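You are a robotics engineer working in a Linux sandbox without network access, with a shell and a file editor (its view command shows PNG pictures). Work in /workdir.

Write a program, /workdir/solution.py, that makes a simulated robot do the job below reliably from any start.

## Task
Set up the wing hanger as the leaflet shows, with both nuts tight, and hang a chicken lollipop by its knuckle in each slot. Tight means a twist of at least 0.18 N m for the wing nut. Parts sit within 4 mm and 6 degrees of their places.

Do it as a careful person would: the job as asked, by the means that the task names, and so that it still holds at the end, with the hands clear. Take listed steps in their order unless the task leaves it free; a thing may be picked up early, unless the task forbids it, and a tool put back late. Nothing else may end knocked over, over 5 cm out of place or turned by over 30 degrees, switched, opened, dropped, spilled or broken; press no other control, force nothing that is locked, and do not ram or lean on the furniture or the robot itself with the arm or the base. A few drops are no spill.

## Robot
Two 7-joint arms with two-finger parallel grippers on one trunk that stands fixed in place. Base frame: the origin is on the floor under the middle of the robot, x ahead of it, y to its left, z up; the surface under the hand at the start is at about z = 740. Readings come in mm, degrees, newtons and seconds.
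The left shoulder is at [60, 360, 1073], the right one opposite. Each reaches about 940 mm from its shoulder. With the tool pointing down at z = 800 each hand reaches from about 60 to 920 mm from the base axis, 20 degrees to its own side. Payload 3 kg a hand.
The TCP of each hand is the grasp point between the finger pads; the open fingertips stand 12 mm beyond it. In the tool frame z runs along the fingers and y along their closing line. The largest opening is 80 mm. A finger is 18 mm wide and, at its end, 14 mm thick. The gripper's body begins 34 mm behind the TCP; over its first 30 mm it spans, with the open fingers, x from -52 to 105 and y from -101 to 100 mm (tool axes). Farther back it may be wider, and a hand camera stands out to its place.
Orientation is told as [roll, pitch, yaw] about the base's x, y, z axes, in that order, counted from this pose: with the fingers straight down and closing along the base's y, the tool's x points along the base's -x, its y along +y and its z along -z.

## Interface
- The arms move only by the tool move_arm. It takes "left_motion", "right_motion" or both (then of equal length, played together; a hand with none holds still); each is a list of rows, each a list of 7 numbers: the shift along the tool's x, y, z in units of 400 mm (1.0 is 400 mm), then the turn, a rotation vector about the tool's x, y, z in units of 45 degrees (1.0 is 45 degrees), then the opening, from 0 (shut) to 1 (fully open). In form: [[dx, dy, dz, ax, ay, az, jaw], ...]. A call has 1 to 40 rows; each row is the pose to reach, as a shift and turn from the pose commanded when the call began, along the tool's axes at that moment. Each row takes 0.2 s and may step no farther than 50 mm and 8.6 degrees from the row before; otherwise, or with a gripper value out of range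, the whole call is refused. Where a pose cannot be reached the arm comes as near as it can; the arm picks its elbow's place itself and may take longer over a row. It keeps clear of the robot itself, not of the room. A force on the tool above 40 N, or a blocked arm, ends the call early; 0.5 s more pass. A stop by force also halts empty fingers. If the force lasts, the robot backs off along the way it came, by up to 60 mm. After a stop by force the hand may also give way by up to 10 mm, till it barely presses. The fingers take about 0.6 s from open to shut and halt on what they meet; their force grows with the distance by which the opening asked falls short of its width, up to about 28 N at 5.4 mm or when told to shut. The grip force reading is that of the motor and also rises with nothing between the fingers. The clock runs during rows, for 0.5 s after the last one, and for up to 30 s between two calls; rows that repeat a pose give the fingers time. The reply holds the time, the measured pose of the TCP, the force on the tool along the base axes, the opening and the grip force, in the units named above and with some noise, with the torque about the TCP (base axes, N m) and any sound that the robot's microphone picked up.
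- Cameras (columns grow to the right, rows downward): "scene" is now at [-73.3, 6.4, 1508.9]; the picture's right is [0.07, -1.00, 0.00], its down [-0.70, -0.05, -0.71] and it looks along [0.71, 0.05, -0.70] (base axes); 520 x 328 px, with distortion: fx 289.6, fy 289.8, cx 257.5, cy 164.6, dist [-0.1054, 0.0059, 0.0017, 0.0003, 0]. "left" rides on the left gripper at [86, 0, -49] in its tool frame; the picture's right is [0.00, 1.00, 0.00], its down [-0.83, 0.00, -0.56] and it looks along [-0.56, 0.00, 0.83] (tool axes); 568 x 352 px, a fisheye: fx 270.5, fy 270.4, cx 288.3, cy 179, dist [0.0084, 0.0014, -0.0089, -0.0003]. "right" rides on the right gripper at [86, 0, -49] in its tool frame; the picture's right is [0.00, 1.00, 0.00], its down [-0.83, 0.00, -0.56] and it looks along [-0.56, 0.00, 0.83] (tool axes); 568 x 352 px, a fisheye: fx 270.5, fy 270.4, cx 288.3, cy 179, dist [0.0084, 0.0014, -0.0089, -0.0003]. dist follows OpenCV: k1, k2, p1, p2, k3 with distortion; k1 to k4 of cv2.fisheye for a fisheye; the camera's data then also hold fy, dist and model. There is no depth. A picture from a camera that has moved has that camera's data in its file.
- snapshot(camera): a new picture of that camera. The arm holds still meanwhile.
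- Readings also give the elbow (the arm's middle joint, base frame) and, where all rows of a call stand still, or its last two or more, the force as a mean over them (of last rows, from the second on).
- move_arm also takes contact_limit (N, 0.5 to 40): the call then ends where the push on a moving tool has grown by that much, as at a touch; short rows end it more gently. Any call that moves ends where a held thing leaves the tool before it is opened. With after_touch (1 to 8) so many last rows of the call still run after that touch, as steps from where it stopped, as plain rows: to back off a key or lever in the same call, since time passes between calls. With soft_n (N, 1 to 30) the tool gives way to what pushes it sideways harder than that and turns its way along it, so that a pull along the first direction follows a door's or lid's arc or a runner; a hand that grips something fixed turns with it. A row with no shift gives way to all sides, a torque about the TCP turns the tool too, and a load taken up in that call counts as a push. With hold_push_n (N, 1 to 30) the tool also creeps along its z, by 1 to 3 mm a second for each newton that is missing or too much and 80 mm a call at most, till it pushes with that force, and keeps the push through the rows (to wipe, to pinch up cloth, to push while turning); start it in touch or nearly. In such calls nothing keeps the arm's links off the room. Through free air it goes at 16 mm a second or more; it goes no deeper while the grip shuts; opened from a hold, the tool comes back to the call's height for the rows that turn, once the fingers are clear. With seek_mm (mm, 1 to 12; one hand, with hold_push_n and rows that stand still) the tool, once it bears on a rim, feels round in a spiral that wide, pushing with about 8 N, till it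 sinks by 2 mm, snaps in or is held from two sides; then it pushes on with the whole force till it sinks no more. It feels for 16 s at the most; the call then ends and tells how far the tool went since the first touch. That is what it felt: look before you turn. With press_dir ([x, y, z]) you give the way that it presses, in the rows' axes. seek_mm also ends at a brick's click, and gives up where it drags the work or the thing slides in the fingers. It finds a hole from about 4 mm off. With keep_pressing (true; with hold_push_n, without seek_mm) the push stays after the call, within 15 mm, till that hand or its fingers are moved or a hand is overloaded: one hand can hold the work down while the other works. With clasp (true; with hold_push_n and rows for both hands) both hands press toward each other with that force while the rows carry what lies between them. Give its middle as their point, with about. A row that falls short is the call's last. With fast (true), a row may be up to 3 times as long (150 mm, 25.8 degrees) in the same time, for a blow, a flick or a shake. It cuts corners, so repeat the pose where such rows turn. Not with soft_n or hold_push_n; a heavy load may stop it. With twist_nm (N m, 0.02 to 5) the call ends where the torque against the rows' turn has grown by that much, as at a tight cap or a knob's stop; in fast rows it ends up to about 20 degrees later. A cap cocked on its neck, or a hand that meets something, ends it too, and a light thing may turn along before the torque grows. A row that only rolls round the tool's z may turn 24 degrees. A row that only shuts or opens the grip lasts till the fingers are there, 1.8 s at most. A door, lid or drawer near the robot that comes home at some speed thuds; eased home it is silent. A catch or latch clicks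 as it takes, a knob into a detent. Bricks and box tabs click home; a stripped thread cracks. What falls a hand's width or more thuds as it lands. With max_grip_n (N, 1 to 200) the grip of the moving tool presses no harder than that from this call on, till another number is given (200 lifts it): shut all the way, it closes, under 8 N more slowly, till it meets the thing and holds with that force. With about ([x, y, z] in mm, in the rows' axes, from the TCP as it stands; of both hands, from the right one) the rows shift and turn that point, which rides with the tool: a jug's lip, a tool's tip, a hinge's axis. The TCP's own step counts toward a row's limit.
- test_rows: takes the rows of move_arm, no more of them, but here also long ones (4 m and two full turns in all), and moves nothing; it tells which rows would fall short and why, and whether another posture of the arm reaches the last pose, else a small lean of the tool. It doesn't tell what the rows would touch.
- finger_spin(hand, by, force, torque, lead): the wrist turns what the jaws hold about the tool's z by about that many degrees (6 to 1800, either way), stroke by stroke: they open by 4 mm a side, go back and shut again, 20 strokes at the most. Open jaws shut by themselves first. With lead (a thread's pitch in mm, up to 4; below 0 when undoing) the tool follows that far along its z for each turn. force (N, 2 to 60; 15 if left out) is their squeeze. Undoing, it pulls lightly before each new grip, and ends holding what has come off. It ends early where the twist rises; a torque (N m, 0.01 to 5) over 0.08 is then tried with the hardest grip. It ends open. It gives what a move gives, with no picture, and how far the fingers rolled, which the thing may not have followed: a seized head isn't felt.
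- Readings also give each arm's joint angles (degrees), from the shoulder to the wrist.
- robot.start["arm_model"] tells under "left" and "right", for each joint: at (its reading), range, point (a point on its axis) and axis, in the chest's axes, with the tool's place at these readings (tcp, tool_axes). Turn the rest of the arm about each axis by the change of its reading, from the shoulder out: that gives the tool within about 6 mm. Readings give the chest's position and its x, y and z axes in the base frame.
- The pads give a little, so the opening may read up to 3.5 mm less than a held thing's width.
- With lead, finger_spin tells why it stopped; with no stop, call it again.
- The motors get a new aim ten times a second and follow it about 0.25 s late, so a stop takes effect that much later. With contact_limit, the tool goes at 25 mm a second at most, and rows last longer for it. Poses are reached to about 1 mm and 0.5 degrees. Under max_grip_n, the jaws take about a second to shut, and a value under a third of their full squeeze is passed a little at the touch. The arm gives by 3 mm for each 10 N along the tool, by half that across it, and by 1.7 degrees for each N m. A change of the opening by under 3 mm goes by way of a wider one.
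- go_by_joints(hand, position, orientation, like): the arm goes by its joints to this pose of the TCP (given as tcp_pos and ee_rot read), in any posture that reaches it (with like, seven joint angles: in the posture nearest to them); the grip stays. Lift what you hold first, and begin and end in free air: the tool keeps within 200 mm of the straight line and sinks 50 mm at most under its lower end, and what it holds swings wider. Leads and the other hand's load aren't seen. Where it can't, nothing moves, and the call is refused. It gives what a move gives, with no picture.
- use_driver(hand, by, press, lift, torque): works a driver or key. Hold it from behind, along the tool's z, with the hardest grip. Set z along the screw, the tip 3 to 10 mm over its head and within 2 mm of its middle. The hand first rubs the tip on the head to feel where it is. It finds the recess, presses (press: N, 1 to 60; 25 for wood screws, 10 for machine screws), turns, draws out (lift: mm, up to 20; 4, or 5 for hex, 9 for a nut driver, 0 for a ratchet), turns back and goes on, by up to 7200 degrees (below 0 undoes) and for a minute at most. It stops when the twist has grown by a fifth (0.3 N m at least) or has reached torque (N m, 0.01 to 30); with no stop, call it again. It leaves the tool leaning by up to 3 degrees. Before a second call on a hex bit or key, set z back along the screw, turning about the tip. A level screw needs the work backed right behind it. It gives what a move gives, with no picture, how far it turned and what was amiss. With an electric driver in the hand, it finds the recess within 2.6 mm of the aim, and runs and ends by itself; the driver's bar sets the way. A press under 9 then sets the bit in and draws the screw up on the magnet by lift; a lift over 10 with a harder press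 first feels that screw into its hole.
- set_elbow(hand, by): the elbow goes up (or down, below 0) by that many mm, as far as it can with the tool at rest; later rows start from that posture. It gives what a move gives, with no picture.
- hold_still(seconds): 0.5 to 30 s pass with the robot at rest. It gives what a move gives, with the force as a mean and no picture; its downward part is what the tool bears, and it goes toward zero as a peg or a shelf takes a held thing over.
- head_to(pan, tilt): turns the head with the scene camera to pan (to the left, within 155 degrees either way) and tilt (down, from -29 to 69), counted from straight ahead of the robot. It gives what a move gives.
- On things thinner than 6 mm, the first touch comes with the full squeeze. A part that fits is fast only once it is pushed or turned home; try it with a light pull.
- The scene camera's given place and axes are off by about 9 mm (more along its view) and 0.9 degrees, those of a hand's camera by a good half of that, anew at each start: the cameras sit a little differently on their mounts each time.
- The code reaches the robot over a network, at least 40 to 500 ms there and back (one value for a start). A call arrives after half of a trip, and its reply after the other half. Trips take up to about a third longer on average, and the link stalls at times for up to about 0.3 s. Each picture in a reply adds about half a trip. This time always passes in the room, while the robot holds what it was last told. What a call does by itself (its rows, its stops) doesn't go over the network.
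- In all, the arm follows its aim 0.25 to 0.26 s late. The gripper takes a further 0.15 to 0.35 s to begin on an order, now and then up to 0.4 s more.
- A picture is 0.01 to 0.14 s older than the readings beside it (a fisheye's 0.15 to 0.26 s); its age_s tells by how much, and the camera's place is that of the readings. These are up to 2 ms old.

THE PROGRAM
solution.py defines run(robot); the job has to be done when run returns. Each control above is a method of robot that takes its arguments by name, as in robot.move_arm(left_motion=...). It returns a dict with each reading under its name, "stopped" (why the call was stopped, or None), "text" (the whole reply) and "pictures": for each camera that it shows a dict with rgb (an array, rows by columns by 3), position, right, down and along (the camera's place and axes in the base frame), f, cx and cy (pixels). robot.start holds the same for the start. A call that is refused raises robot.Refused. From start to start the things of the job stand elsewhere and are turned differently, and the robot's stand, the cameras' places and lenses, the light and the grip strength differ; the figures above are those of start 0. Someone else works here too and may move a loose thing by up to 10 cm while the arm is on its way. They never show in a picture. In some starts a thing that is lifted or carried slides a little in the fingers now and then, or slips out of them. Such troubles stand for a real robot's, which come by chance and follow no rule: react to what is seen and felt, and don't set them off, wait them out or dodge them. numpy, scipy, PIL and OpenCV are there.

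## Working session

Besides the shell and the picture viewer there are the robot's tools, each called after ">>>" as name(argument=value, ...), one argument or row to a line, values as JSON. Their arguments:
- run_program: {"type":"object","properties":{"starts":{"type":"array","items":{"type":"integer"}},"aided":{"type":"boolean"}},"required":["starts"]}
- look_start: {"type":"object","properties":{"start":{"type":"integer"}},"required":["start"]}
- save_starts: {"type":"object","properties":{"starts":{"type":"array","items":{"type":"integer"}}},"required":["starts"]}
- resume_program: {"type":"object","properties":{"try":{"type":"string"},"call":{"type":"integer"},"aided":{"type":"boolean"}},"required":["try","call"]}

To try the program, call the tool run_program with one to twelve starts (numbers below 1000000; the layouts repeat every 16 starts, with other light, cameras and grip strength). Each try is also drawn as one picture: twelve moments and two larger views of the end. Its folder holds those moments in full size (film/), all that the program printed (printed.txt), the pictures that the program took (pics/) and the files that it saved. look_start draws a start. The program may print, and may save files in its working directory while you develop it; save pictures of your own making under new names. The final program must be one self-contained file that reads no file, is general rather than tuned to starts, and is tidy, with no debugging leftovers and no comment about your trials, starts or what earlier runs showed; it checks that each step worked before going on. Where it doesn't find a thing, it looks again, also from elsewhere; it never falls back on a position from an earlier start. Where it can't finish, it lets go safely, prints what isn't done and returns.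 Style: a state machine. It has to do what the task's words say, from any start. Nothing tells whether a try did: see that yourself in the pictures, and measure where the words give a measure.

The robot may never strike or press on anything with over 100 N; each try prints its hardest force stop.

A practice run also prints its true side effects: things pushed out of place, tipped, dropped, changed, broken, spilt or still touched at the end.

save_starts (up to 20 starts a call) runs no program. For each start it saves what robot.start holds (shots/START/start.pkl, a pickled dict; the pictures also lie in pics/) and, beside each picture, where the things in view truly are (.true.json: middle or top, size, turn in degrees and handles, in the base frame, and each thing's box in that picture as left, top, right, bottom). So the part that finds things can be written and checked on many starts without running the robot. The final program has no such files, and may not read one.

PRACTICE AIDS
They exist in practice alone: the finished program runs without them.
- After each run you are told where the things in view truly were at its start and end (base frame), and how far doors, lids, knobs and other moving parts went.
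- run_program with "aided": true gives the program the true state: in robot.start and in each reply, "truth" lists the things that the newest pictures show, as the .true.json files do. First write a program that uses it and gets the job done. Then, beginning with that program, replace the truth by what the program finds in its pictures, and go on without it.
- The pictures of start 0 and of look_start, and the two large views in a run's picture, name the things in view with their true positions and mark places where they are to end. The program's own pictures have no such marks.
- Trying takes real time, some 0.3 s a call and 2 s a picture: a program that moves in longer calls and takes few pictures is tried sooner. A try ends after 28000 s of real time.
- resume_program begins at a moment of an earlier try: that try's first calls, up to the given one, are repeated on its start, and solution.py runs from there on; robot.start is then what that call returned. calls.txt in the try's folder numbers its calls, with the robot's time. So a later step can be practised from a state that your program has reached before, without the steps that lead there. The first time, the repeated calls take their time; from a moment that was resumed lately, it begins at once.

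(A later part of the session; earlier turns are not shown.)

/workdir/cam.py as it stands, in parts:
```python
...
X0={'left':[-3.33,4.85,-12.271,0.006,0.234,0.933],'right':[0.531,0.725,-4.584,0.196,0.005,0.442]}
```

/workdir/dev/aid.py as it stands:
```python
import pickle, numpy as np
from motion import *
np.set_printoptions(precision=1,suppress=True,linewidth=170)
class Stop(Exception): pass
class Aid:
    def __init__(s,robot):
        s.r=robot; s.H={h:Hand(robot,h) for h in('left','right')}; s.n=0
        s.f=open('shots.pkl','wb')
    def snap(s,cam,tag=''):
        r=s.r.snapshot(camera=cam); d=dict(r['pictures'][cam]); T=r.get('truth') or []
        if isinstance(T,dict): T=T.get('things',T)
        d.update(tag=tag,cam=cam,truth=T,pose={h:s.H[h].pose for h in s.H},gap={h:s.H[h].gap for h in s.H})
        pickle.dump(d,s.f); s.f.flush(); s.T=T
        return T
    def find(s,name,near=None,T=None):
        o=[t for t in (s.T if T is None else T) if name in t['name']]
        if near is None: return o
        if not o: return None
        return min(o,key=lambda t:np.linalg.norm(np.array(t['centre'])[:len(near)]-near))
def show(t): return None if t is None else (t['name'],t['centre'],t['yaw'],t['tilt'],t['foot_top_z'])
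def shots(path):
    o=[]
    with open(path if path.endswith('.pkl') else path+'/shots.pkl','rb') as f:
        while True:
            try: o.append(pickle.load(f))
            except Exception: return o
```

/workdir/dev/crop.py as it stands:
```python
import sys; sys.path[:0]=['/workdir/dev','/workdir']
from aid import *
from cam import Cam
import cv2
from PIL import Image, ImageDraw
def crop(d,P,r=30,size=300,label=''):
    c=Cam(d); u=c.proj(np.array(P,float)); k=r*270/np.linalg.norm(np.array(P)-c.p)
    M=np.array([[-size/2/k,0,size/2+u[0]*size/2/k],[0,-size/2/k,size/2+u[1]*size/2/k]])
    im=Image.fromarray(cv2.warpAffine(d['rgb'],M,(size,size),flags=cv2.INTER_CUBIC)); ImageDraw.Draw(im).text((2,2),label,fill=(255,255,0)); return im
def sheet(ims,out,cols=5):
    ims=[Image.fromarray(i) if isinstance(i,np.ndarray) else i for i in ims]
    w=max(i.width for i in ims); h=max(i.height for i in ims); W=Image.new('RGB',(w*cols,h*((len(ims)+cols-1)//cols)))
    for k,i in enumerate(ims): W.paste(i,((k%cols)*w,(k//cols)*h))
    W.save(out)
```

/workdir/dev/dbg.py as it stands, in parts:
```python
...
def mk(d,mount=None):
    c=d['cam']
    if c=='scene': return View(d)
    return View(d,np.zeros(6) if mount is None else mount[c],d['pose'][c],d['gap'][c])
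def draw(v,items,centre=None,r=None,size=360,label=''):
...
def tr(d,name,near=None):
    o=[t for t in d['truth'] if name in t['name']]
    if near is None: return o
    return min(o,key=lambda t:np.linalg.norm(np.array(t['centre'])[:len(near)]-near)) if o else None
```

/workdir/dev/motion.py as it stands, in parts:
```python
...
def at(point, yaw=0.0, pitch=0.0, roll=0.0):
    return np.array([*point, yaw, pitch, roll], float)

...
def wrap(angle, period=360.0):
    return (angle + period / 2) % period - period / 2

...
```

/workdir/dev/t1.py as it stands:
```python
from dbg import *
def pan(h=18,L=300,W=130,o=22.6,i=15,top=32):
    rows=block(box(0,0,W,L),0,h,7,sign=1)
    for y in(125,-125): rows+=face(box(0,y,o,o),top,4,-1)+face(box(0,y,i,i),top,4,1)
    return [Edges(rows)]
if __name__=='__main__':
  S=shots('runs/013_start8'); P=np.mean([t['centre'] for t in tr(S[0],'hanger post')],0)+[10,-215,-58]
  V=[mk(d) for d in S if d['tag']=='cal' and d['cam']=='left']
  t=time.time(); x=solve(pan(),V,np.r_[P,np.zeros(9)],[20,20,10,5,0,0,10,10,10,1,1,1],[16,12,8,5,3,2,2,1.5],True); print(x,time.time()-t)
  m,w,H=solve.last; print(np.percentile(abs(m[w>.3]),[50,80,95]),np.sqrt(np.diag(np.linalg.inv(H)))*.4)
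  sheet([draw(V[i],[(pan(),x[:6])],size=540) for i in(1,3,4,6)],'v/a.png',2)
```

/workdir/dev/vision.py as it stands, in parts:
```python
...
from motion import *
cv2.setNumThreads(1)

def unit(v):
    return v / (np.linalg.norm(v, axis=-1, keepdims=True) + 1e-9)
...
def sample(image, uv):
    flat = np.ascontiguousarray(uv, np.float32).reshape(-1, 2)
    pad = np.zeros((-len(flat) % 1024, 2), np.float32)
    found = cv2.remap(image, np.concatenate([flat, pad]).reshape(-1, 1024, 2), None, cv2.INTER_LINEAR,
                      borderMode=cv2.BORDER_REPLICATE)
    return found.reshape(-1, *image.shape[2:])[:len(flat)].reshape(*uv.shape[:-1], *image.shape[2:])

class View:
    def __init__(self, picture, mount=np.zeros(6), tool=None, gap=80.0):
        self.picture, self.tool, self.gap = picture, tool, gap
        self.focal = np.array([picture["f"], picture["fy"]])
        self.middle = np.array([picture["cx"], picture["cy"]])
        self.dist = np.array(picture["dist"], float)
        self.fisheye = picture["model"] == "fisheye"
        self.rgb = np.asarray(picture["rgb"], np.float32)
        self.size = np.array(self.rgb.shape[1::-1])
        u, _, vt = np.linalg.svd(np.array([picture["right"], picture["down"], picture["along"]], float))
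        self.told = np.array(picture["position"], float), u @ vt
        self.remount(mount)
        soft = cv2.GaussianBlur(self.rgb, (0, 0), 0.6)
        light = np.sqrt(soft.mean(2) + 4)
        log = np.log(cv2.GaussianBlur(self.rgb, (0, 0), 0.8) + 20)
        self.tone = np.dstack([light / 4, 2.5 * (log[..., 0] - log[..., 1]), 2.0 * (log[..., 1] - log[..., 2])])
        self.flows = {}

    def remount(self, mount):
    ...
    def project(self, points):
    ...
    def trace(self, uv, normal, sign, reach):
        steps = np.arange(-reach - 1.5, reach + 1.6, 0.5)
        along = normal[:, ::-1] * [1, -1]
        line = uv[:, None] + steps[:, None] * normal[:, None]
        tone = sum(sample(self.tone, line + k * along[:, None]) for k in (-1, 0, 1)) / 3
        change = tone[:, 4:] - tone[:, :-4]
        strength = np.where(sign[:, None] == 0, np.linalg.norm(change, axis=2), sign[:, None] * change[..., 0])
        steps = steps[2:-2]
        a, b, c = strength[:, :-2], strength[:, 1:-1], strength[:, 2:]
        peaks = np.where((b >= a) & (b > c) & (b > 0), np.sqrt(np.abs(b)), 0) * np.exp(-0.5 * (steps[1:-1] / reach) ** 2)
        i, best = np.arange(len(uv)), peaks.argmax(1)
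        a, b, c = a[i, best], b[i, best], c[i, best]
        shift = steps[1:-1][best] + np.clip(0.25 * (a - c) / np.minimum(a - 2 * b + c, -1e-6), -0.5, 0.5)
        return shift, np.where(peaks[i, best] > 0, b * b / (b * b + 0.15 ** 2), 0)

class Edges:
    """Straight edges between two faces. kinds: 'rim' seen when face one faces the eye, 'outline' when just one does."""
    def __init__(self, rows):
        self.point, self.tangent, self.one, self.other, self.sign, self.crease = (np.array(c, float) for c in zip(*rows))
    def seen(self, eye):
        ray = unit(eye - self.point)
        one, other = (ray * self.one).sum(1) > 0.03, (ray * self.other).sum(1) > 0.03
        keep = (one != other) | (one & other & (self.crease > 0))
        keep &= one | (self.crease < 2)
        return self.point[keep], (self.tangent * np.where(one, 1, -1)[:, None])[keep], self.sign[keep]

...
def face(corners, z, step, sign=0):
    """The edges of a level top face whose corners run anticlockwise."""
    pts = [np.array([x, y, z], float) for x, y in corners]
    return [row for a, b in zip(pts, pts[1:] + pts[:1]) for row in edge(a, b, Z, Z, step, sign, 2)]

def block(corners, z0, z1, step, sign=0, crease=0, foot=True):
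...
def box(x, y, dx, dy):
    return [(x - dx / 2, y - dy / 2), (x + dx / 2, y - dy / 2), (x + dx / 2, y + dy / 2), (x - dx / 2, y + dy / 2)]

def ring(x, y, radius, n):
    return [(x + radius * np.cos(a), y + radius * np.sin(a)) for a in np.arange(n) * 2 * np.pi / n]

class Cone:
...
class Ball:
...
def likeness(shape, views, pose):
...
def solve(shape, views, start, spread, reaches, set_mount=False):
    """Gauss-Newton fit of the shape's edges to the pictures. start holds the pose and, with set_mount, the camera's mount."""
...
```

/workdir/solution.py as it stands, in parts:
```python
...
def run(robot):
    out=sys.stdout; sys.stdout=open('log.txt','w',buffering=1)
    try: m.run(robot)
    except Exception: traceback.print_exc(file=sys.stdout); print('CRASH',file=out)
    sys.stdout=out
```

View /workdir/v/a.png

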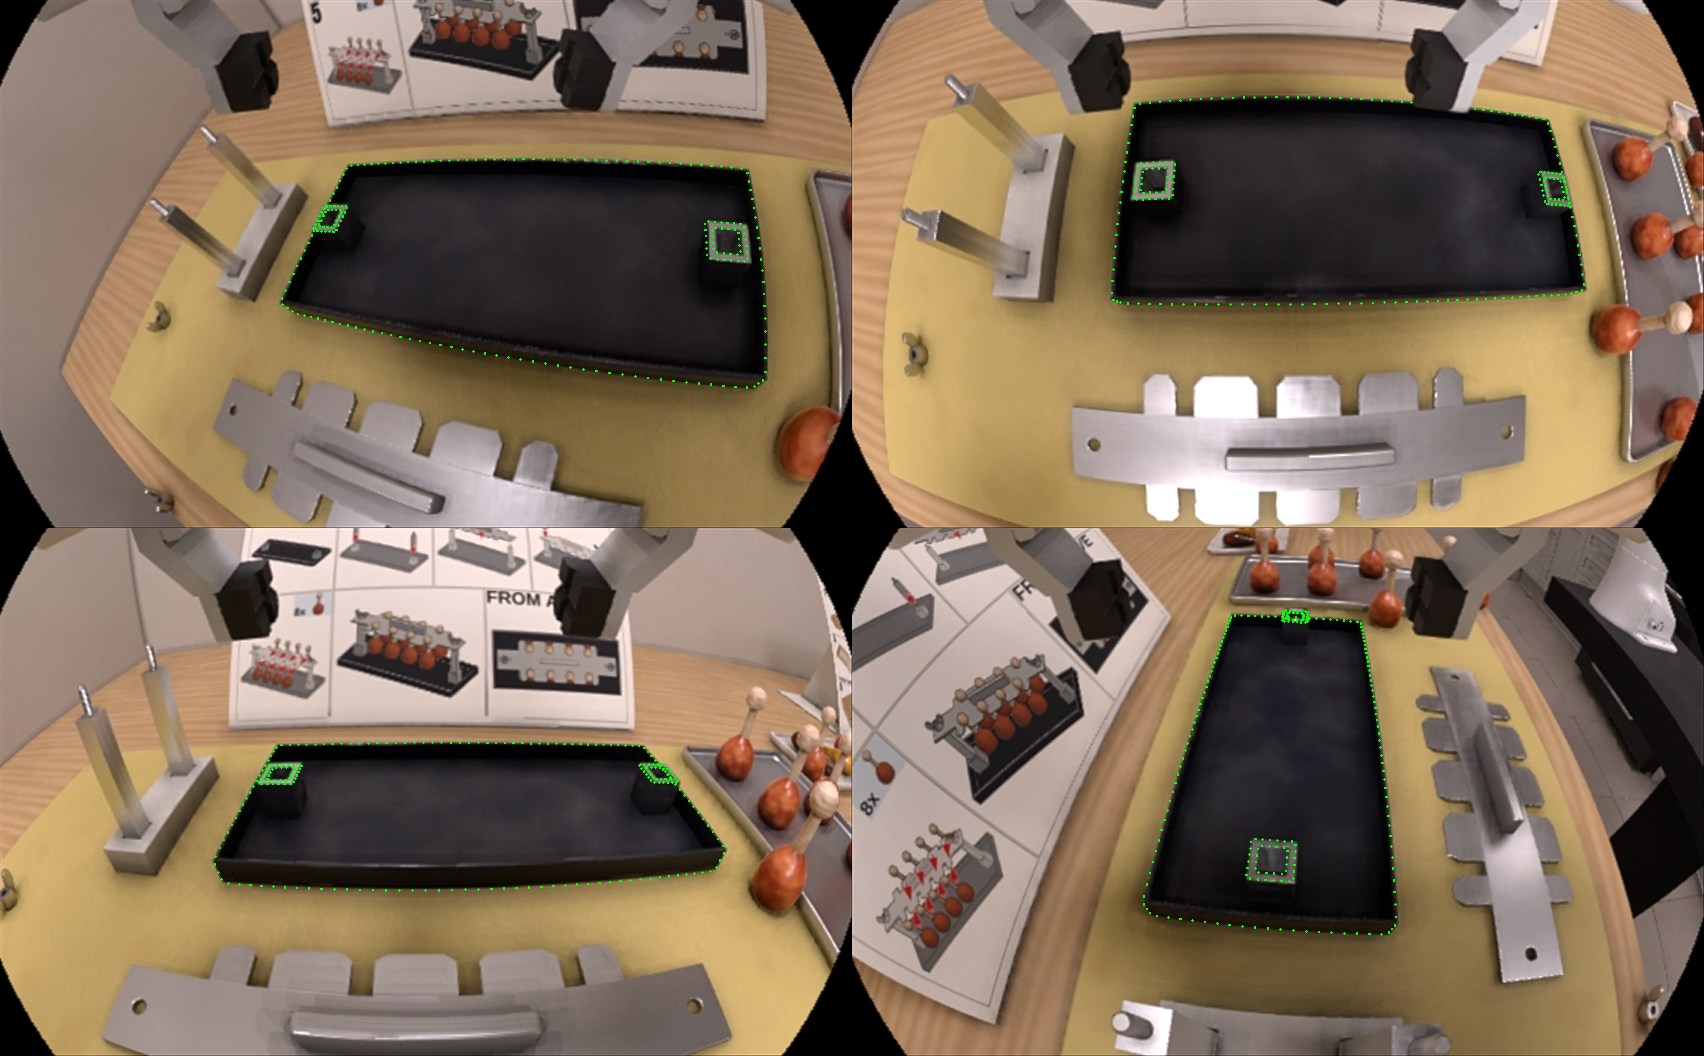

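```bash
cd /workdir; cat > dev/t2.py <<'EOF'
from dbg import *
from scipy.optimize import minimize
def pan(h=18,L=300,W=130,o=22.6,i=15,top=32,z0=0):
    rows=block(box(0,0,W,L),z0,h,7,sign=1)
    for y in(125,-125): rows+=face(box(0,y,o,o),top,3.8,-1)+face(box(0,y,i,i),top,3.8,1)
    return [Edges(rows)]
D=[]
for r in['012_start1','012_start3','012_start6','013_start4','013_start7','013_start8','013_start11']:
    S=shots('runs/'+r); P=np.mean([t['centre'] for t in tr(S[0],'hanger post')],0)+[10,-215,-58]
    for c in('left','right'):
        V=[mk(d) for d in S if d['tag']=='cal' and d['cam']==c]
        x=solve(pan(),V,np.r_[P,np.zeros(9)],[20,20,10,5,0,0,10,10,10,1,1,1],[16,12,8,5,3,2,2,1.5],True); D.append((r,c,P,V,x))
def cost(q,verbose=False):
    sh=pan(*q); o=[]
    for r,c,P,V,x in D[::1 if verbose else 3]:
        y=solve(sh,V,x,[20,20,10,5,0,0,10,10,10,1,1,1],[2,1.5],True); m,w,H=solve.last
        o.append(np.sum(w*np.log(1+(m/.5)**2))/w.sum())
        if verbose: print(r,c,y[:4]-np.r_[P,0],y[6:],np.percentile(abs(m[w>.3]),[50,90]))
    return np.mean(o)
q=np.array([18,300,130,22.6,15,32,0.])
for st in(1,.5,.25):
  for k in range(7):
    f=[cost(q+np.eye(7)[k]*st*j) for j in(-1,0,1)]; den=f[0]-2*f[1]+f[2]
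    q[k]+=st*np.clip(.5*(f[0]-f[2])/den if den>0 else 2*np.sign(f[0]-f[2]),-2,2)
  print(q,f[1])
cost(q,True)
EOF
time python dev/t2.py
```

```text
[ 16.   300.27 129.23  24.6   13.96  31.58   0.46] 0.5569588815786822
[ 15.82 299.27 129.15  23.6   14.26  31.24   0.47] 0.4669167265695181
[ 15.86 299.   129.05  23.64  14.29  31.22   0.31] 0.4643657641793347
012_start1 left [ 0.63  0.32  1.48 -0.03] [ 3.42  1.73 -1.45 -0.88 -0.36 -0.58] [0.28 0.78]
012_start1 right [ 0.48  0.27  1.99 -0.11] [ 5.68  0.57  0.54 -0.28  0.24  0.4 ] [0.28 1.  ]
012_start3 left [0.75 0.16 1.49 0.05] [ 0.38 -3.95  3.64 -0.02 -0.41 -0.03] [0.24 0.73]
012_start3 right [-0.2   0.25  1.36  0.14] [-3.65 -1.01 -3.44 -0.49 -0.18 -0.07] [0.28 0.85]
012_start6 left [-0.15  0.88  1.47 -0.2 ] [  0.94  -1.25 -13.27  -0.25   0.65   0.12] [0.29 0.84]
012_start6 right [-0.08  0.59  0.74 -0.06] [ 6.03 -2.47 -8.25 -0.04 -0.38 -0.07] [0.27 0.87]
013_start4 left [ 0.04 -0.23  2.42 -0.1 ] [ 1.48 -0.98 12.81 -0.68  0.27 -0.11] [0.22 0.64]
013_start4 right [ 0.28  0.4   1.74 -0.03] [ 2.25 -0.   -8.06  0.07 -0.11  0.17] [0.31 1.07]
013_start7 left [ 0.48 -0.51  1.54  0.05] [ 2.54 -5.17 -6.6  -0.34  0.84  0.42] [0.32 1.08]
013_start7 right [-0.18 -0.04  1.12  0.07] [ 1.21 -2.09  1.65 -0.35  0.51 -0.28] [0.3  0.89]
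013_start8 left [ 0.27  0.05  1.92 -0.09] [-0.57 -8.24 -5.55  0.3   0.15  0.36] [0.25 0.76]
013_start8 right [-0.21  0.55  0.77  0.  ] [-6.08 -2.94  9.65 -0.56  0.16 -0.14] [0.26 0.95]
013_start11 left [0.56 0.57 1.78 0.03] [-2.7  -0.57  3.76  0.32  0.03  0.09] [0.3  0.94]
013_start11 right [ 0.19  0.04  1.59 -0.05] [ 2.96  2.89  9.39 -0.41  0.28 -0.33] [0.21 0.69]
real	0m49.755s
user	0m12.773s
sys	0m35.443s
```

```bash
cd /workdir; python - <<'EOF'
s=open('dev/vision.py').read()
old=s[s.index("        a, b, c = a[i, best], b[i, best], c[i, best]"):s.index("class Edges")]
new='''        found, shift = b[i, best], steps[1:-1][best]
        steps = np.arange(-2.5, 2.6, 0.5)
        line = uv[:, None] + (shift[:, None] + steps)[..., None] * normal[:, None]
        light = sum(sample(self.linear, line + k * along[:, None]) for k in (-1, 0, 1))
        change = light[:, 2:] - light[:, :-2]
        rise = np.maximum(0, (change * change[:, 3:6].sum(1, keepdims=True)).sum(2))
        rise = np.maximum(0, rise - 0.4 * rise.max(1, keepdims=True)) + 1e-9
        shift = shift + (rise * steps[1:-1]).sum(1) / rise.sum(1)
        return shift, np.where(peaks[i, best] > 0, found ** 2 / (found ** 2 + 0.15 ** 2), 0)

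'''
s=s.replace(old,new).replace("        self.flows = {}\n","        self.linear = (self.rgb / 255) ** GAMMA\n        self.flows = {}\n").replace("cv2.setNumThreads(1)\n","cv2.setNumThreads(1)\nGAMMA = 2.2\n")
open('dev/vision.py','w').write(s)
s=open('dev/t2.py').read()
s=s.replace("D=[]","import vision; vision.GAMMA=float(sys.argv[1])\nD=[]").replace("[18,300,130,22.6,15,32,0.]","[16,300,130,22.6,15,32,0.]").replace("(1,.5,.25)","(.5,.3)").replace("if verbose: print(","if verbose: E.append(np.r_[y[:4]-np.r_[P,0],np.percentile(abs(m[w>.3]),[50,90])])\n        if 0: print(").replace("cost(q,True)","E=[];cost(q,True);print(np.mean(E,0),np.std(E,0));E=[];cost([16,300,130,23,15,32,0],True);print('nom',np.mean(E,0),np.std(E,0))")
open('dev/t2.py','w').write(s)
EOF
export OPENBLAS_NUM_THREADS=1; time (for g in 1 2.2; do python dev/t2.py $g; done)
```

```text
[ 16.79 300.09 129.16  23.6   14.68  31.51   0.61] 0.38405844909073733
[ 16.61 299.49 129.33  23.18  14.69  31.47   0.66] 0.3295781522684287
[ 0.18  0.24  1.09 -0.04  0.2   0.63] [0.33 0.35 0.36 0.09 0.02 0.08]
nom [ 0.22  0.17  1.07 -0.02  0.27  0.83] [0.36 0.34 0.5  0.12 0.02 0.07]
[ 17.   300.35 129.85  22.53  15.34  31.09   0.19] 0.28333891326344185
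[ 16.52 299.75 129.83  22.51  15.29  30.89   0.03] 0.25543266506337076
[ 0.14  0.26  1.61 -0.04  0.16  0.48] [0.34 0.34 0.34 0.1  0.01 0.04]
nom [ 0.1   0.19  1.69 -0.04  0.28  0.88] [0.36 0.36 0.56 0.17 0.03 0.08]
real	1m34.327s
user	0m24.331s
sys	1m6.013s
```

```bash
cd /workdir; cat > dev/t3.py <<'EOF'
from t1 import *
import cProfile,pstats
S=shots('runs/013_start8'); P=np.mean([t['centre'] for t in tr(S[0],'hanger post')],0)+[10,-215,-58]
V=[mk(d) for d in S if d['tag']=='cal' and d['cam']=='left']; sh=pan()
def f():
    for i in range(20): x=solve(sh,V,np.r_[P,np.zeros(9)],[20,20,10,5,0,0,10,10,10,1,1,1],[16,12,8,5,3,2,2,1.5],True)
cProfile.run('f()','/tmp/p'); pstats.Stats('/tmp/p').sort_stats('tottime').print_stats(5)
EOF
time python dev/t3.py | tail -10|cut -c1-150; env | grep -i thread
```

```text
   List reduced from 133 to 5 due to restriction <5>

   ncalls  tottime  percall  cumtime  percall filename:lineno(function)
    15680    0.683    0.000    0.683    0.000 /workdir/dev/vision.py:45(project)
     1120    0.483    0.000    1.640    0.001 /workdir/dev/vision.py:77(trace)
     6720    0.443    0.000    0.443    0.000 {remap}
    25760    0.367    0.000    0.367    0.000 {method 'reduce' of 'numpy.ufunc' objects}
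    13580    0.247    0.000    0.247    0.000 /workdir/dev/vision.py:40(remount)


real	0m4.812s
user	0m4.257s
sys	0m0.547s
```

```bash
cd /workdir; cat > dev/shapes.py <<'EOF'
from vision import *

def pan_shape():
    rows = block(box(0, 0, 130, 300), 1.5, 18, 7, sign=1)
    for y in (125, -125):
        rows += face(box(0, y, 22.5, 22.5), 32.2, 3.8, -1) + face(box(0, y, 15.3, 15.3), 32.2, 3.8, 1)
    return [Edges(rows)]

def rail_shape(c=4.0,w=5.25,e=93.5,t=45,sp=22,L=140,hh=22,hl=90,hw=10):
    half = [(sp, -L)]
    for y0, y1 in ((-e, -69-w), (-69+w, -23-w), (-23+w, 23-w), (23+w, 69-w), (69+w, e)):
        half += [(sp, y0), (t - c, y0), (t, y0 + c), (t, y1 - c), (t - c, y1), (sp, y1)]
    half += [(sp, L)]
    rows = face(half + [(-x, -y) for x, y in half], 4, 4.5)
    for y in (125, -125):
        rows += face(ring(0, y, 4, 8), 4, 9)
    return [Edges(rows)]

def post_shape():
    return [Edges(block(box(0, 0, 14, 14), 0, 100, 3.5, crease=1)), Cone(3, 102, 3, 116, 7), Edges(face(ring(0, 0, 3, 8), 117, 9))]

def holder_shape(L=110,W=30,h=20):
    return [Edges(block(box(0, 0, L, W), 0, h, 5, crease=1))]

PAN, RAIL, POST = pan_shape(), rail_shape(), post_shape()
EOF
cat >> dev/dbg.py <<'EOF'
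from shapes import *
def load(r):
    S=shots('/workdir/runs/'+r); f='/workdir/runs/'+r+'/mount.pkl'
    P=np.mean([t['centre'] for t in tr(S[0],'hanger post')],0)+[10,-215,-58]
    if not os.path.exists(f):
        M={}
        for c in('left','right'):
            V=[mk(d) for d in S if d['tag']=='cal' and d['cam']==c]
            M[c]=solve(PAN,V,np.r_[P,np.zeros(9)],[20,20,10,5,0,0,10,10,10,1,1,1],[16,12,8,5,3,2,2,1.5],True)[6:]
        pickle.dump(M,open(f,'wb'))
    return S,pickle.load(open(f,'rb')),P
RUNS=['012_start1','012_start3','012_start6','013_start4','013_start7','013_start8','013_start11']
EOF
cat > dev/t4.py <<'EOF'
from dbg import *
ims=[]
for r in RUNS[1::2]:
    S,M,P=load(r)
    for tag in('rail far','rail over','rail done'):
        for d in [d for d in S if d['tag']==tag][:1]:
            v=mk(d,M); t=tr(d,'rail')[0]; p=at((*t['centre'][:2],t['foot_top_z'][0]),wrap(t['yaw']+90,180))
            x=solve(RAIL,[v],p,[5,5,5,3,2,2],[4,3,2,1.5]); m,w,H=solve.last; print(r,tag,x-p,np.percentile(abs(m[w>.3]),[50,90]),round(likeness(RAIL,[v],x),2))
            if len(ims)<3: ims.append(draw(v,[(RAIL,x)],size=380))
    for tag in('post far','post near','post lifted','post over','post over2','post done'):
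        for d in [d for d in S if d['tag']==tag][:1]:
            v=mk(d,M); t=tr(d,'post',v.tool[:2]); p=at((*t['centre'][:2],t['foot_top_z'][0]))
            x=solve(POST,[v],p,[3,3,1,0,1,1],[4,3,2,1.5]); print(r,tag,x-p,round(likeness(POST,[v],x),2))
            ims.append(draw(v,[(POST,x)],x[:3]+[0,0,65],75,size=300,label=tag))
sheet(ims[:3],'v/a.png',3); sheet(ims[3:],'v/b.png',6)
EOF
python dev/t4.py; python - <<'EOF'
from PIL import Image
a=Image.open('/workdir/v/a.png');b=Image.open('/workdir/v/b.png');W=Image.new('RGB',(max(a.width,b.width),a.height+b.height));W.paste(a);W.paste(b,(0,a.height));W.save('/workdir/v/a.png')
EOF
```

```text
012_start3 rail far [ 0.22  0.11 -0.21 -0.    1.31 -0.17] [0.28 0.95] 0.8
012_start3 rail over [ 0.38 -0.61 -1.34  0.53 -0.1  -0.4 ] [0.14 1.73] 0.54
012_start3 rail done [ 0.25 -0.64 -2.09  0.32 -0.46 -0.86] [0.39 1.52] 0.71
012_start3 post far [ 0.54 -0.05  0.04  0.   -0.04  0.04] 0.45
012_start3 post near [ 0.89 -0.28  0.23  0.    0.17  0.03] 0.57
012_start3 post lifted [ 1.73  0.3   0.17  0.   -0.52  0.07] 0.72
012_start3 post over [ 2.35  0.15  0.43  0.   -0.27  0.09] 0.62
012_start3 post over2 [ 1.29 -0.06  0.17  0.   -0.35  0.02] 0.63
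012_start3 post done [ 0.45 -0.21 -0.11  0.    0.12  0.14] 0.46
013_start4 rail far [-0.18  0.3   0.34 -0.1   1.39  0.03] [0.35 0.88] 0.76
013_start4 post far [ 1.12 -0.38  0.12  0.    0.17 -0.26] 0.38
013_start4 post near [ 0.34  0.49  0.22  0.   -0.03  0.11] 0.4
013_start4 post lifted [ 0.51  0.37  0.08  0.   -0.07  0.01] 0.62
013_start4 post over [ 1.71  0.02 -0.04  0.   -0.42 -0.05] 0.45
013_start4 post over2 [ 2.08 -0.22  0.19  0.   -0.39 -0.06] 0.48
013_start4 post done [-0.41  0.13  0.11  0.    0.02  0.11] 0.39
013_start8 rail far [ 0.24  0.07  0.06 -0.04  1.38 -0.22] [0.32 0.88] 0.8
013_start8 rail over [ 0.48 -0.76 -0.61 -0.16 -0.39 -0.4 ] [0.3  1.39] 0.57
013_start8 rail done [ 0.32 -1.27 -1.16 -0.24 -0.17 -0.96] [0.42 1.02] 0.75
013_start8 post far [ 0.02 -0.36  0.12  0.    0.05 -0.28] 0.46
013_start8 post near [ 0.88  0.09  0.13  0.    0.07 -0.15] 0.52
013_start8 post lifted [ 1.14 -0.35  0.23  0.   -0.08 -0.29] 0.71
013_start8 post over [ 2.35  0.14  0.23  0.   -0.35  0.02] 0.54
013_start8 post over2 [ 2.25  0.03 -0.    0.   -0.68 -0.04] 0.54
013_start8 post done [ 0.59 -0.54  0.11  0.    0.11 -0.18] 0.43
```

View /workdir/v/a.png

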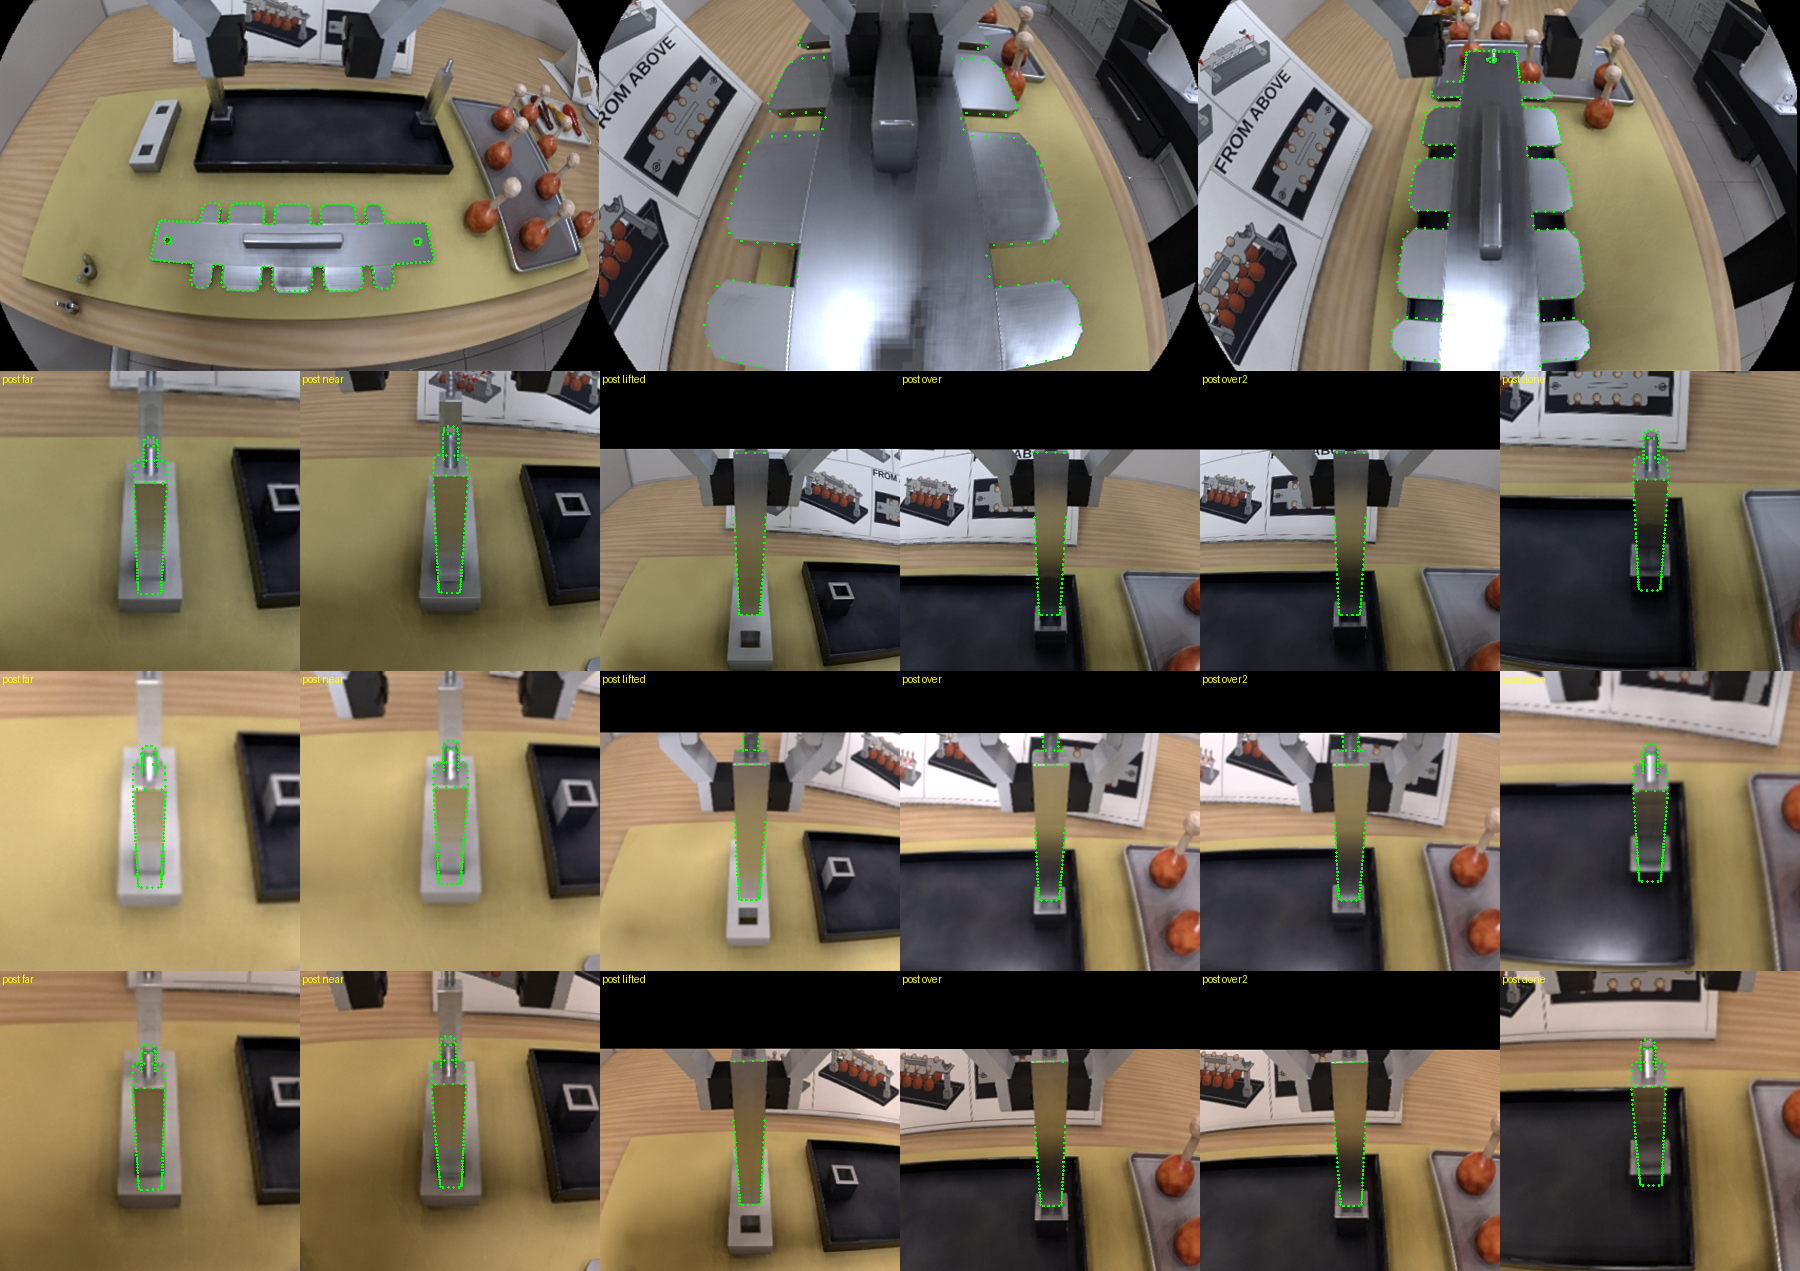

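```bash
cd /workdir; cat >> dev/dbg.py <<'EOF'
def tune(make,q,D,spread,steps=(.5,.3),reach=[2,1.5],idx=None):
    q=np.array(q,float)
    def cost(q):
        sh=make(*q); o=[]
        for V,p in D:
            solve(sh,V,p,spread,reach); m,w,H=solve.last; o.append(np.sum(w*np.log(1+(m/.5)**2))/w.sum())
        return np.mean(o)
    for st in steps:
        for k in (range(len(q)) if idx is None else idx):
            f=[cost(q+np.eye(len(q))[k]*st*j) for j in(-1,0,1)]; den=f[0]-2*f[1]+f[2]
            q[k]+=st*np.clip(.5*(f[0]-f[2])/den if den>0 else 2*np.sign(f[0]-f[2]),-2,2)
        print(q,round(f[1],3))
    return q
def errs(shape,D,spread,reach=[4,3,2,1.5],label=''):
    E=[]
    for V,p in D:
        x=solve(shape,V,p,spread,reach); R=Rotation.from_euler('z',V[0].tool[3],degrees=True).as_matrix(); E.append(np.r_[(x-p)[:3]@R,(x-p)[3:],likeness(shape,V,x)])
    print(label,len(E),'mean',np.mean(E,0),'sd',np.std(E,0),'minlike',round(np.min(E,0)[6],2)); return np.array(E)
EOF
cat > dev/t5.py <<'EOF'
from dbg import *
def rail(c=4.0,w=5.25,e=93.5,t=45,sp=22,L=140,z=4,z0=0,hr=4,foot=True):
    half = [(sp, -L)]
    for y0, y1 in ((-e, -69-w), (-69+w, -23-w), (-23+w, 23-w), (23+w, 69-w), (69+w, e)):
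        half += [(sp, y0), (t - c, y0), (t, y0 + c), (t, y1 - c), (t - c, y1), (sp, y1)]
    half += [(sp, L)]
    poly=half + [(-x, -y) for x, y in half]
    rows = block(poly, z0, z, 4.5, crease=1) if foot==1 else block(poly, z0, z, 4.5, crease=0) if foot==2 else face(poly,z,4.5)
    for y in (125, -125):
        rows += face(ring(0, y, hr, 8), z, 9)
    return [Edges(rows)]
G={}
for r in RUNS:
    S,M,P=load(r)
    for tag in('rail far','rail near','rail lifted','rail over','rail done','lol done','nut done'):
        for d in [d for d in S if d['tag']==tag][:1]:
          if tr(d,'rail'):
            v=mk(d,M); t=tr(d,'rail')[0]; G.setdefault(tag,[]).append(([v],at((*t['centre'][:2],t['foot_top_z'][0]),wrap(t['yaw']+90,180))))
D=G['rail far'][:4]+G['rail near'][:3]+G['rail over'][:3]+G['rail done'][:3]
q=tune(lambda *q:rail(*q,foot=1),[4,5.25,93.5,45,22,140,4,0,4],D,[1,1,.3,1,.2,.2])
for foot in(0,1,2):
  for k,D in G.items(): errs(rail(*q,foot=foot),D,[5,5,5,3,2,2] if k in('rail lifted','rail over') else [5,5,0,3,0,0],label=f'{foot} {k}')
EOF
time python dev/t5.py
```

```text
[  5.     5.37  92.5   44.    21.77 139.93   4.05  -0.01   4.37] 0.676
[  4.58   5.44  93.1   44.01  21.75 139.95   3.91  -0.14   4.33] 0.646
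0 rail far 7 mean [0.37 0.12 0.   0.06 0.   0.   0.79] sd [0.43 0.3  0.   0.15 0.   0.   0.02] minlike 0.76
0 rail near 7 mean [ 0.28  0.3   0.   -0.02  0.    0.    0.82] sd [0.36 0.29 0.   0.22 0.   0.   0.03] minlike 0.76
0 rail lifted 6 mean [ 0.24  0.45  0.62 -0.23  0.36 -0.47  0.65] sd [0.37 0.4  0.44 0.23 0.3  0.48 0.05] minlike 0.58
0 rail over 6 mean [ 0.41  0.27  0.46  0.05 -0.09 -0.36  0.7 ] sd [0.21 0.35 0.6  0.3  0.34 0.55 0.04] minlike 0.64
0 rail done 6 mean [ 0.09  0.32  0.   -0.05  0.    0.    0.76] sd [0.58 0.43 0.   0.27 0.   0.   0.03] minlike 0.7
0 nut done 3 mean [0.41 0.32 0.   0.1  0.   0.   0.6 ] sd [0.74 0.09 0.   0.29 0.   0.   0.03] minlike 0.57
0 lol done 1 mean [ 0.03 -0.38  0.    0.2   0.    0.    0.6 ] sd [0. 0. 0. 0. 0. 0. 0.] minlike 0.6
1 rail far 7 mean [0.31 0.12 0.   0.05 0.   0.   0.71] sd [0.36 0.3  0.   0.16 0.   0.   0.02] minlike 0.69
1 rail near 7 mean [ 0.38  0.31  0.   -0.01  0.    0.    0.75] sd [0.45 0.27 0.   0.21 0.   0.   0.03] minlike 0.68
1 rail lifted 6 mean [ 0.23  0.43  0.75 -0.24  0.33 -0.52  0.59] sd [0.35 0.4  0.46 0.2  0.3  0.56 0.05] minlike 0.54
1 rail over 6 mean [ 0.38  0.38  1.04  0.1  -0.1  -0.77  0.63] sd [0.21 0.42 0.66 0.21 0.22 0.69 0.03] minlike 0.6
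1 rail done 6 mean [ 0.18  0.34  0.   -0.04  0.    0.    0.71] sd [0.61 0.42 0.   0.27 0.   0.   0.04] minlike 0.63
1 nut done 3 mean [-0.11  0.36  0.    0.24  0.    0.    0.54] sd [0.48 0.12 0.   0.16 0.   0.   0.03] minlike 0.52
1 lol done 1 mean [-0.55 -0.44  0.   -0.07  0.    0.    0.52] sd [0. 0. 0. 0. 0. 0. 0.] minlike 0.52
2 rail far 7 mean [0.28 0.09 0.   0.1  0.   0.   0.75] sd [0.29 0.28 0.   0.19 0.   0.   0.02] minlike 0.72
2 rail near 7 mean [ 0.56  0.3   0.   -0.03  0.    0.    0.76] sd [0.5  0.28 0.   0.22 0.   0.   0.04] minlike 0.69
2 rail lifted 6 mean [ 0.24  0.42  0.82 -0.23  0.47 -0.5   0.57] sd [0.35 0.5  0.52 0.22 0.32 0.54 0.05] minlike 0.51
2 rail over 6 mean [ 0.47  0.29  0.75  0.05 -0.01 -0.58  0.6 ] sd [0.17 0.2  0.65 0.26 0.34 0.59 0.03] minlike 0.57
2 rail done 6 mean [ 0.37  0.33  0.   -0.05  0.    0.    0.71] sd [0.72 0.44 0.   0.25 0.   0.   0.04] minlike 0.64
2 nut done 3 mean [-0.25  0.79  0.    0.39  0.    0.    0.57] sd [0.7  0.37 0.   0.06 0.   0.   0.03] minlike 0.54
2 lol done 1 mean [-0.64 -0.39  0.    0.15  0.    0.    0.55] sd [0. 0. 0. 0. 0. 0. 0.] minlike 0.55
real	0m39.993s
user	0m10.705s
sys	0m27.301s
```

```bash
cd /workdir; cat > dev/t6.py <<'EOF'
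from dbg import *
from cam import X0, grid as gridim
M={k:np.array(v) for k,v in X0.items()}
S=shots('runs/013_start0'); ims=[]
def rect(v,o,a,b,n=400,res=.11):
    u=(np.arange(n)-(n-1)/2)*res; P=o+u[None,:,None]*a-u[:,None,None]*b
    return gridim(np.clip(sample(v.rgb,v.project(P))*1.4,0,255).astype(np.uint8),res,5)
for d in S:
    if d['tag'] in('lying far','lying near','lying gripped','lying turned','lying done','laid'):
        v=mk(d,M); t=tr(d,'nut',v.tool[:2]); c=np.array(t['centre']); print(d['tag'],show(t))
        ims.append(draw(v,[],c,25,400,d['tag']))
d=[d for d in S if d['tag']=='lying near'][0]; v=mk(d,M)
for s in(1,-1): ims.append(rect(v,np.array([615,459,747.]),np.array([np.cos(.22),0,s*np.sin(.22)]),np.array([0,.995,-.1])))
sheet(ims,'v/a.png',4)
EOF
python dev/t6.py
```

```text
lying far ('wing nut', [615.0, 459.0, 747.0], 179.0, 96, [734.0, 759.0])
lying near ('wing nut', [615.0, 459.0, 747.0], 179.0, 96, [734.0, 759.0])
lying gripped ('wing nut', [615.0, 459.0, 747.0], 178.0, 96, [734.0, 759.0])
lying turned ('wing nut', [578.0, 329.0, 783.0], 11.0, 38, [768.0, 798.0])
lying done ('wing nut', [578.0, 336.0, 760.0], 19.0, 0, [750.0, 770.0])
laid ('wing nut', [579.0, 330.0, 756.0], -91.0, 117, [745.0, 768.0])
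```

View /workdir/v/a.png

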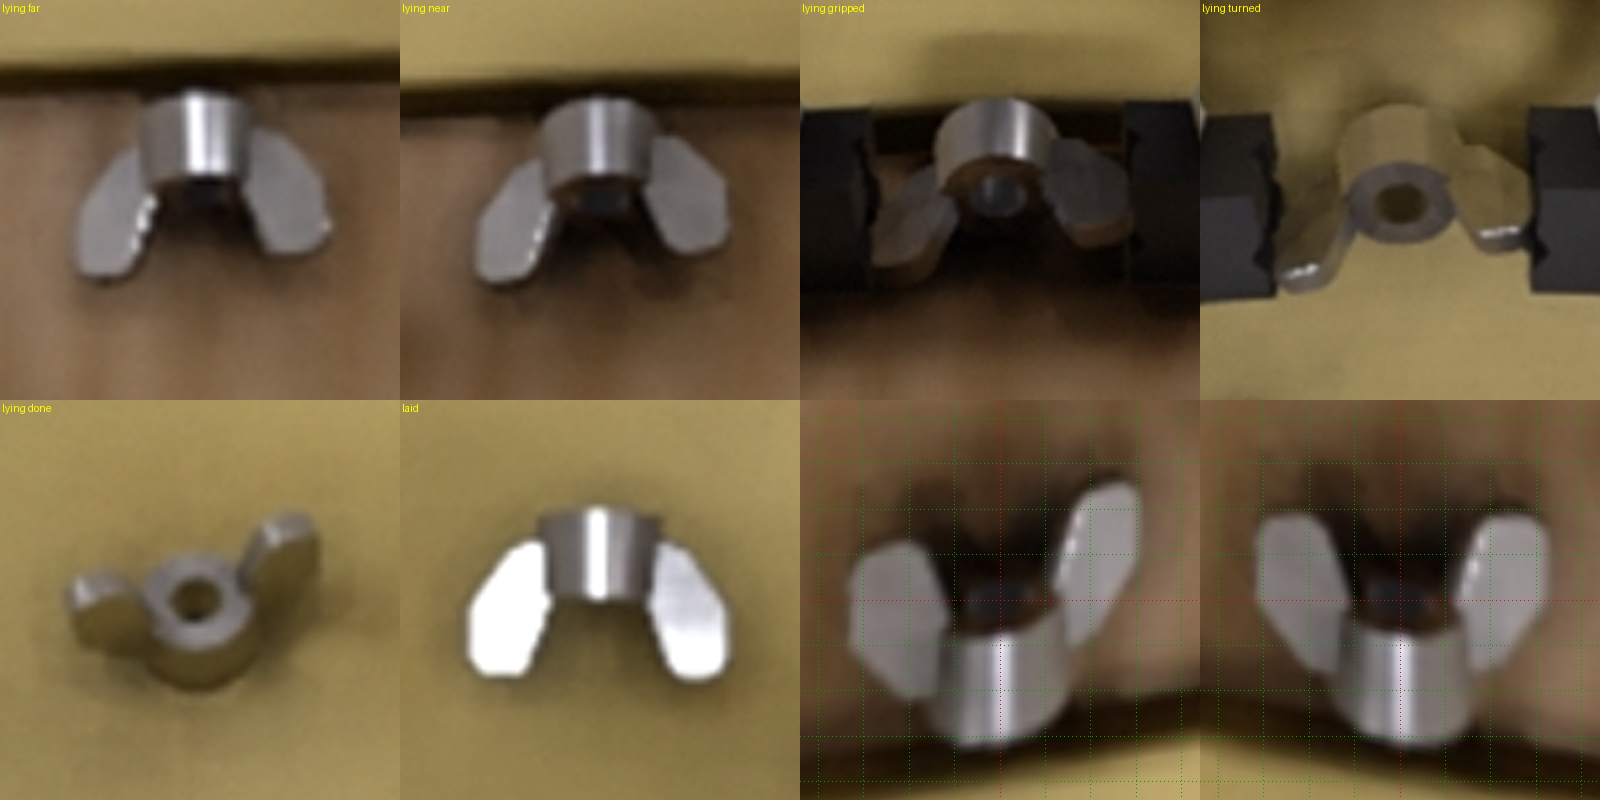

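```bash
cd /workdir; cat > dev/t7.py <<'EOF'
from dbg import *
def turned(rows, M):
    return [(M @ p, M @ t, M @ a, M @ b, s, c) for p, t, a, b, s, c in rows]
def nut(r0=8,r1=6.5,h=10.5,rh=3,th=1.75,a=9.3,az=3.4,bz=12,R=16,cz=17.8,d=14,e=10.3,f=8.2,fz=17,H=20):
    wing=[(7.6,3),(a,az),(R,bz),(R,cz),(d,H),(e,H),(f,fz),(6.5,10.5)]
    rows=[r for r in block(wing,-th,th,2.2,crease=1) if r[0][0]>7.3 or r[0][1]>10.5]
    M=np.array([[1,0,0],[0,0,-1],[0,1,0.]])
    rows=turned(rows,M); rows+=turned(rows,np.diag([-1.,-1,1]))
    rows+=[r for r in face(ring(0,0,r1,18),h,9) if abs(r[0][1])>1.5]+face(ring(0,0,rh,9),h,9)
    rows+=[r for r in block(ring(0,0,r0,20),0,1,9) if r[0][2]==0]
    return [Edges(rows),Cone(r0,0,r1,h,4)]
def lol(rm=18,zm=20,rb=4.15,z0=44,z1=66,rk=8.2,zk=75.5):
    return [Ball(zm,rm,26),Cone(rb,z0,rb,z1,8),Ball(zk,rk,20)]
if __name__=='__main__':
  G={}
  for r in RUNS:
    S,M,P=load(r)
    for tag in('nut far','nut near','nut lifted','nut over2','nut open','nut done'):
        for d in [d for d in S if d['tag']==tag][-1:]:
            v=mk(d,M); t=tr(d,'nut',v.tool[:3])
            if t: G.setdefault(tag,[]).append(([v],at((*t['centre'][:2],t['foot_top_z'][0]),t['yaw'])))
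    for tag in('lol near','lol before','lol entry','lol done'):
        for d in [d for d in S if d['tag']==tag][:6]:
            v=mk(d,M); t=tr(d,'lollipop',v.tool[:2])
            if t: G.setdefault(tag,[]).append(([v],at((*t['centre'][:2],t['foot_top_z'][0]))))
  q=tune(nut,[8,6.5,10.5,3,1.75,9.3,3.4,12,16,17.8,14,10.3,8.2,17,20],G['nut far']+G['nut near'],[1,1,0,2,0,0])
  ql=tune(lol,[18,20,4.15,44,66,8.2,75.5],G['lol near'],[1,1,0,0,0,0],idx=[0,1,2,5,6],steps=(1,.5))
  ims=[]
  for k,D in G.items():
    sh=nut(*q) if 'nut' in k else lol(*ql); sp=[3,3,0,10,0,0] if 'nut' in k else [3,3,3,0,1,1]
    errs(sh,D,sp,label=k)
    for V,p in D[1:3]:
        x=solve(sh,V,p,sp,[4,3,2,1.5]); ims.append(draw(V[0],[(sh,x)],x[:3]+[0,0,10 if 'nut' in k else 45],22 if 'nut' in k else 55,size=300,label=k))
  sheet(ims[::2]+ims[1::2],'v/a.png',5)
EOF
time python dev/t7.py
```

```text
[ 8.12  7.5  11.5   4.    1.79 10.3   3.37 11.   17.   17.89 13.67 10.2   8.09 18.   21.  ] 0.958
[ 8.01  6.9  10.91  3.4   1.82 10.1   3.97 10.4  16.4  17.29 14.27 10.29  8.02 17.89 20.4 ] 0.629
[17.99 19.49  4.17 44.   66.   10.2  73.5 ] 1.005
[18.   18.49  4.16 44.   66.    9.2  72.5 ] 0.911
nut far 6 mean [0.02 0.16 0.   0.3  0.   0.   0.44] sd [0.39 0.43 0.   0.48 0.   0.   0.05] minlike 0.37
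nut near 6 mean [ 0.25  0.11  0.   -0.02  0.    0.    0.45] sd [0.53 0.27 0.   0.63 0.   0.   0.04] minlike 0.39
nut lifted 6 mean [ 0.65  0.3   0.   -0.11  0.    0.    0.45] sd [0.46 0.35 0.   0.74 0.   0.   0.03] minlike 0.41
nut over2 6 mean [ 0.94 -0.13  0.   -0.05  0.    0.    0.33] sd [0.46 0.64 0.   0.31 0.   0.   0.16] minlike 0.0
nut open 6 mean [ 0.19  0.08  0.   -0.04  0.    0.    0.36] sd [0.48 0.41 0.   0.48 0.   0.   0.03] minlike 0.33
nut done 3 mean [0.15 0.23 0.   0.01 0.   0.   0.34] sd [0.74 0.31 0.   0.01 0.   0.   0.03] minlike 0.31
lol near 6 mean [-0.39  0.21  0.58  0.    0.1  -0.02  0.44] sd [0.33 0.57 0.37 0.   0.14 0.27 0.07] minlike 0.34
lol before 6 mean [0.49 0.24 0.59 0.   0.03 0.08 0.37] sd [0.48 0.26 0.52 0.   0.19 0.32 0.08] minlike 0.28
lol entry 6 mean [ 0.25  0.2  -0.17  0.   -0.07  0.14  0.29] sd [0.67 0.46 0.63 0.   0.08 0.26 0.11] minlike 0.19
lol done 6 mean [0.23 0.35 0.4  0.   0.11 0.11 0.15] sd [1.16 0.33 0.34 0.   0.06 0.17 0.15] minlike 0.02
real	0m37.719s
user	0m10.200s
sys	0m25.057s
```

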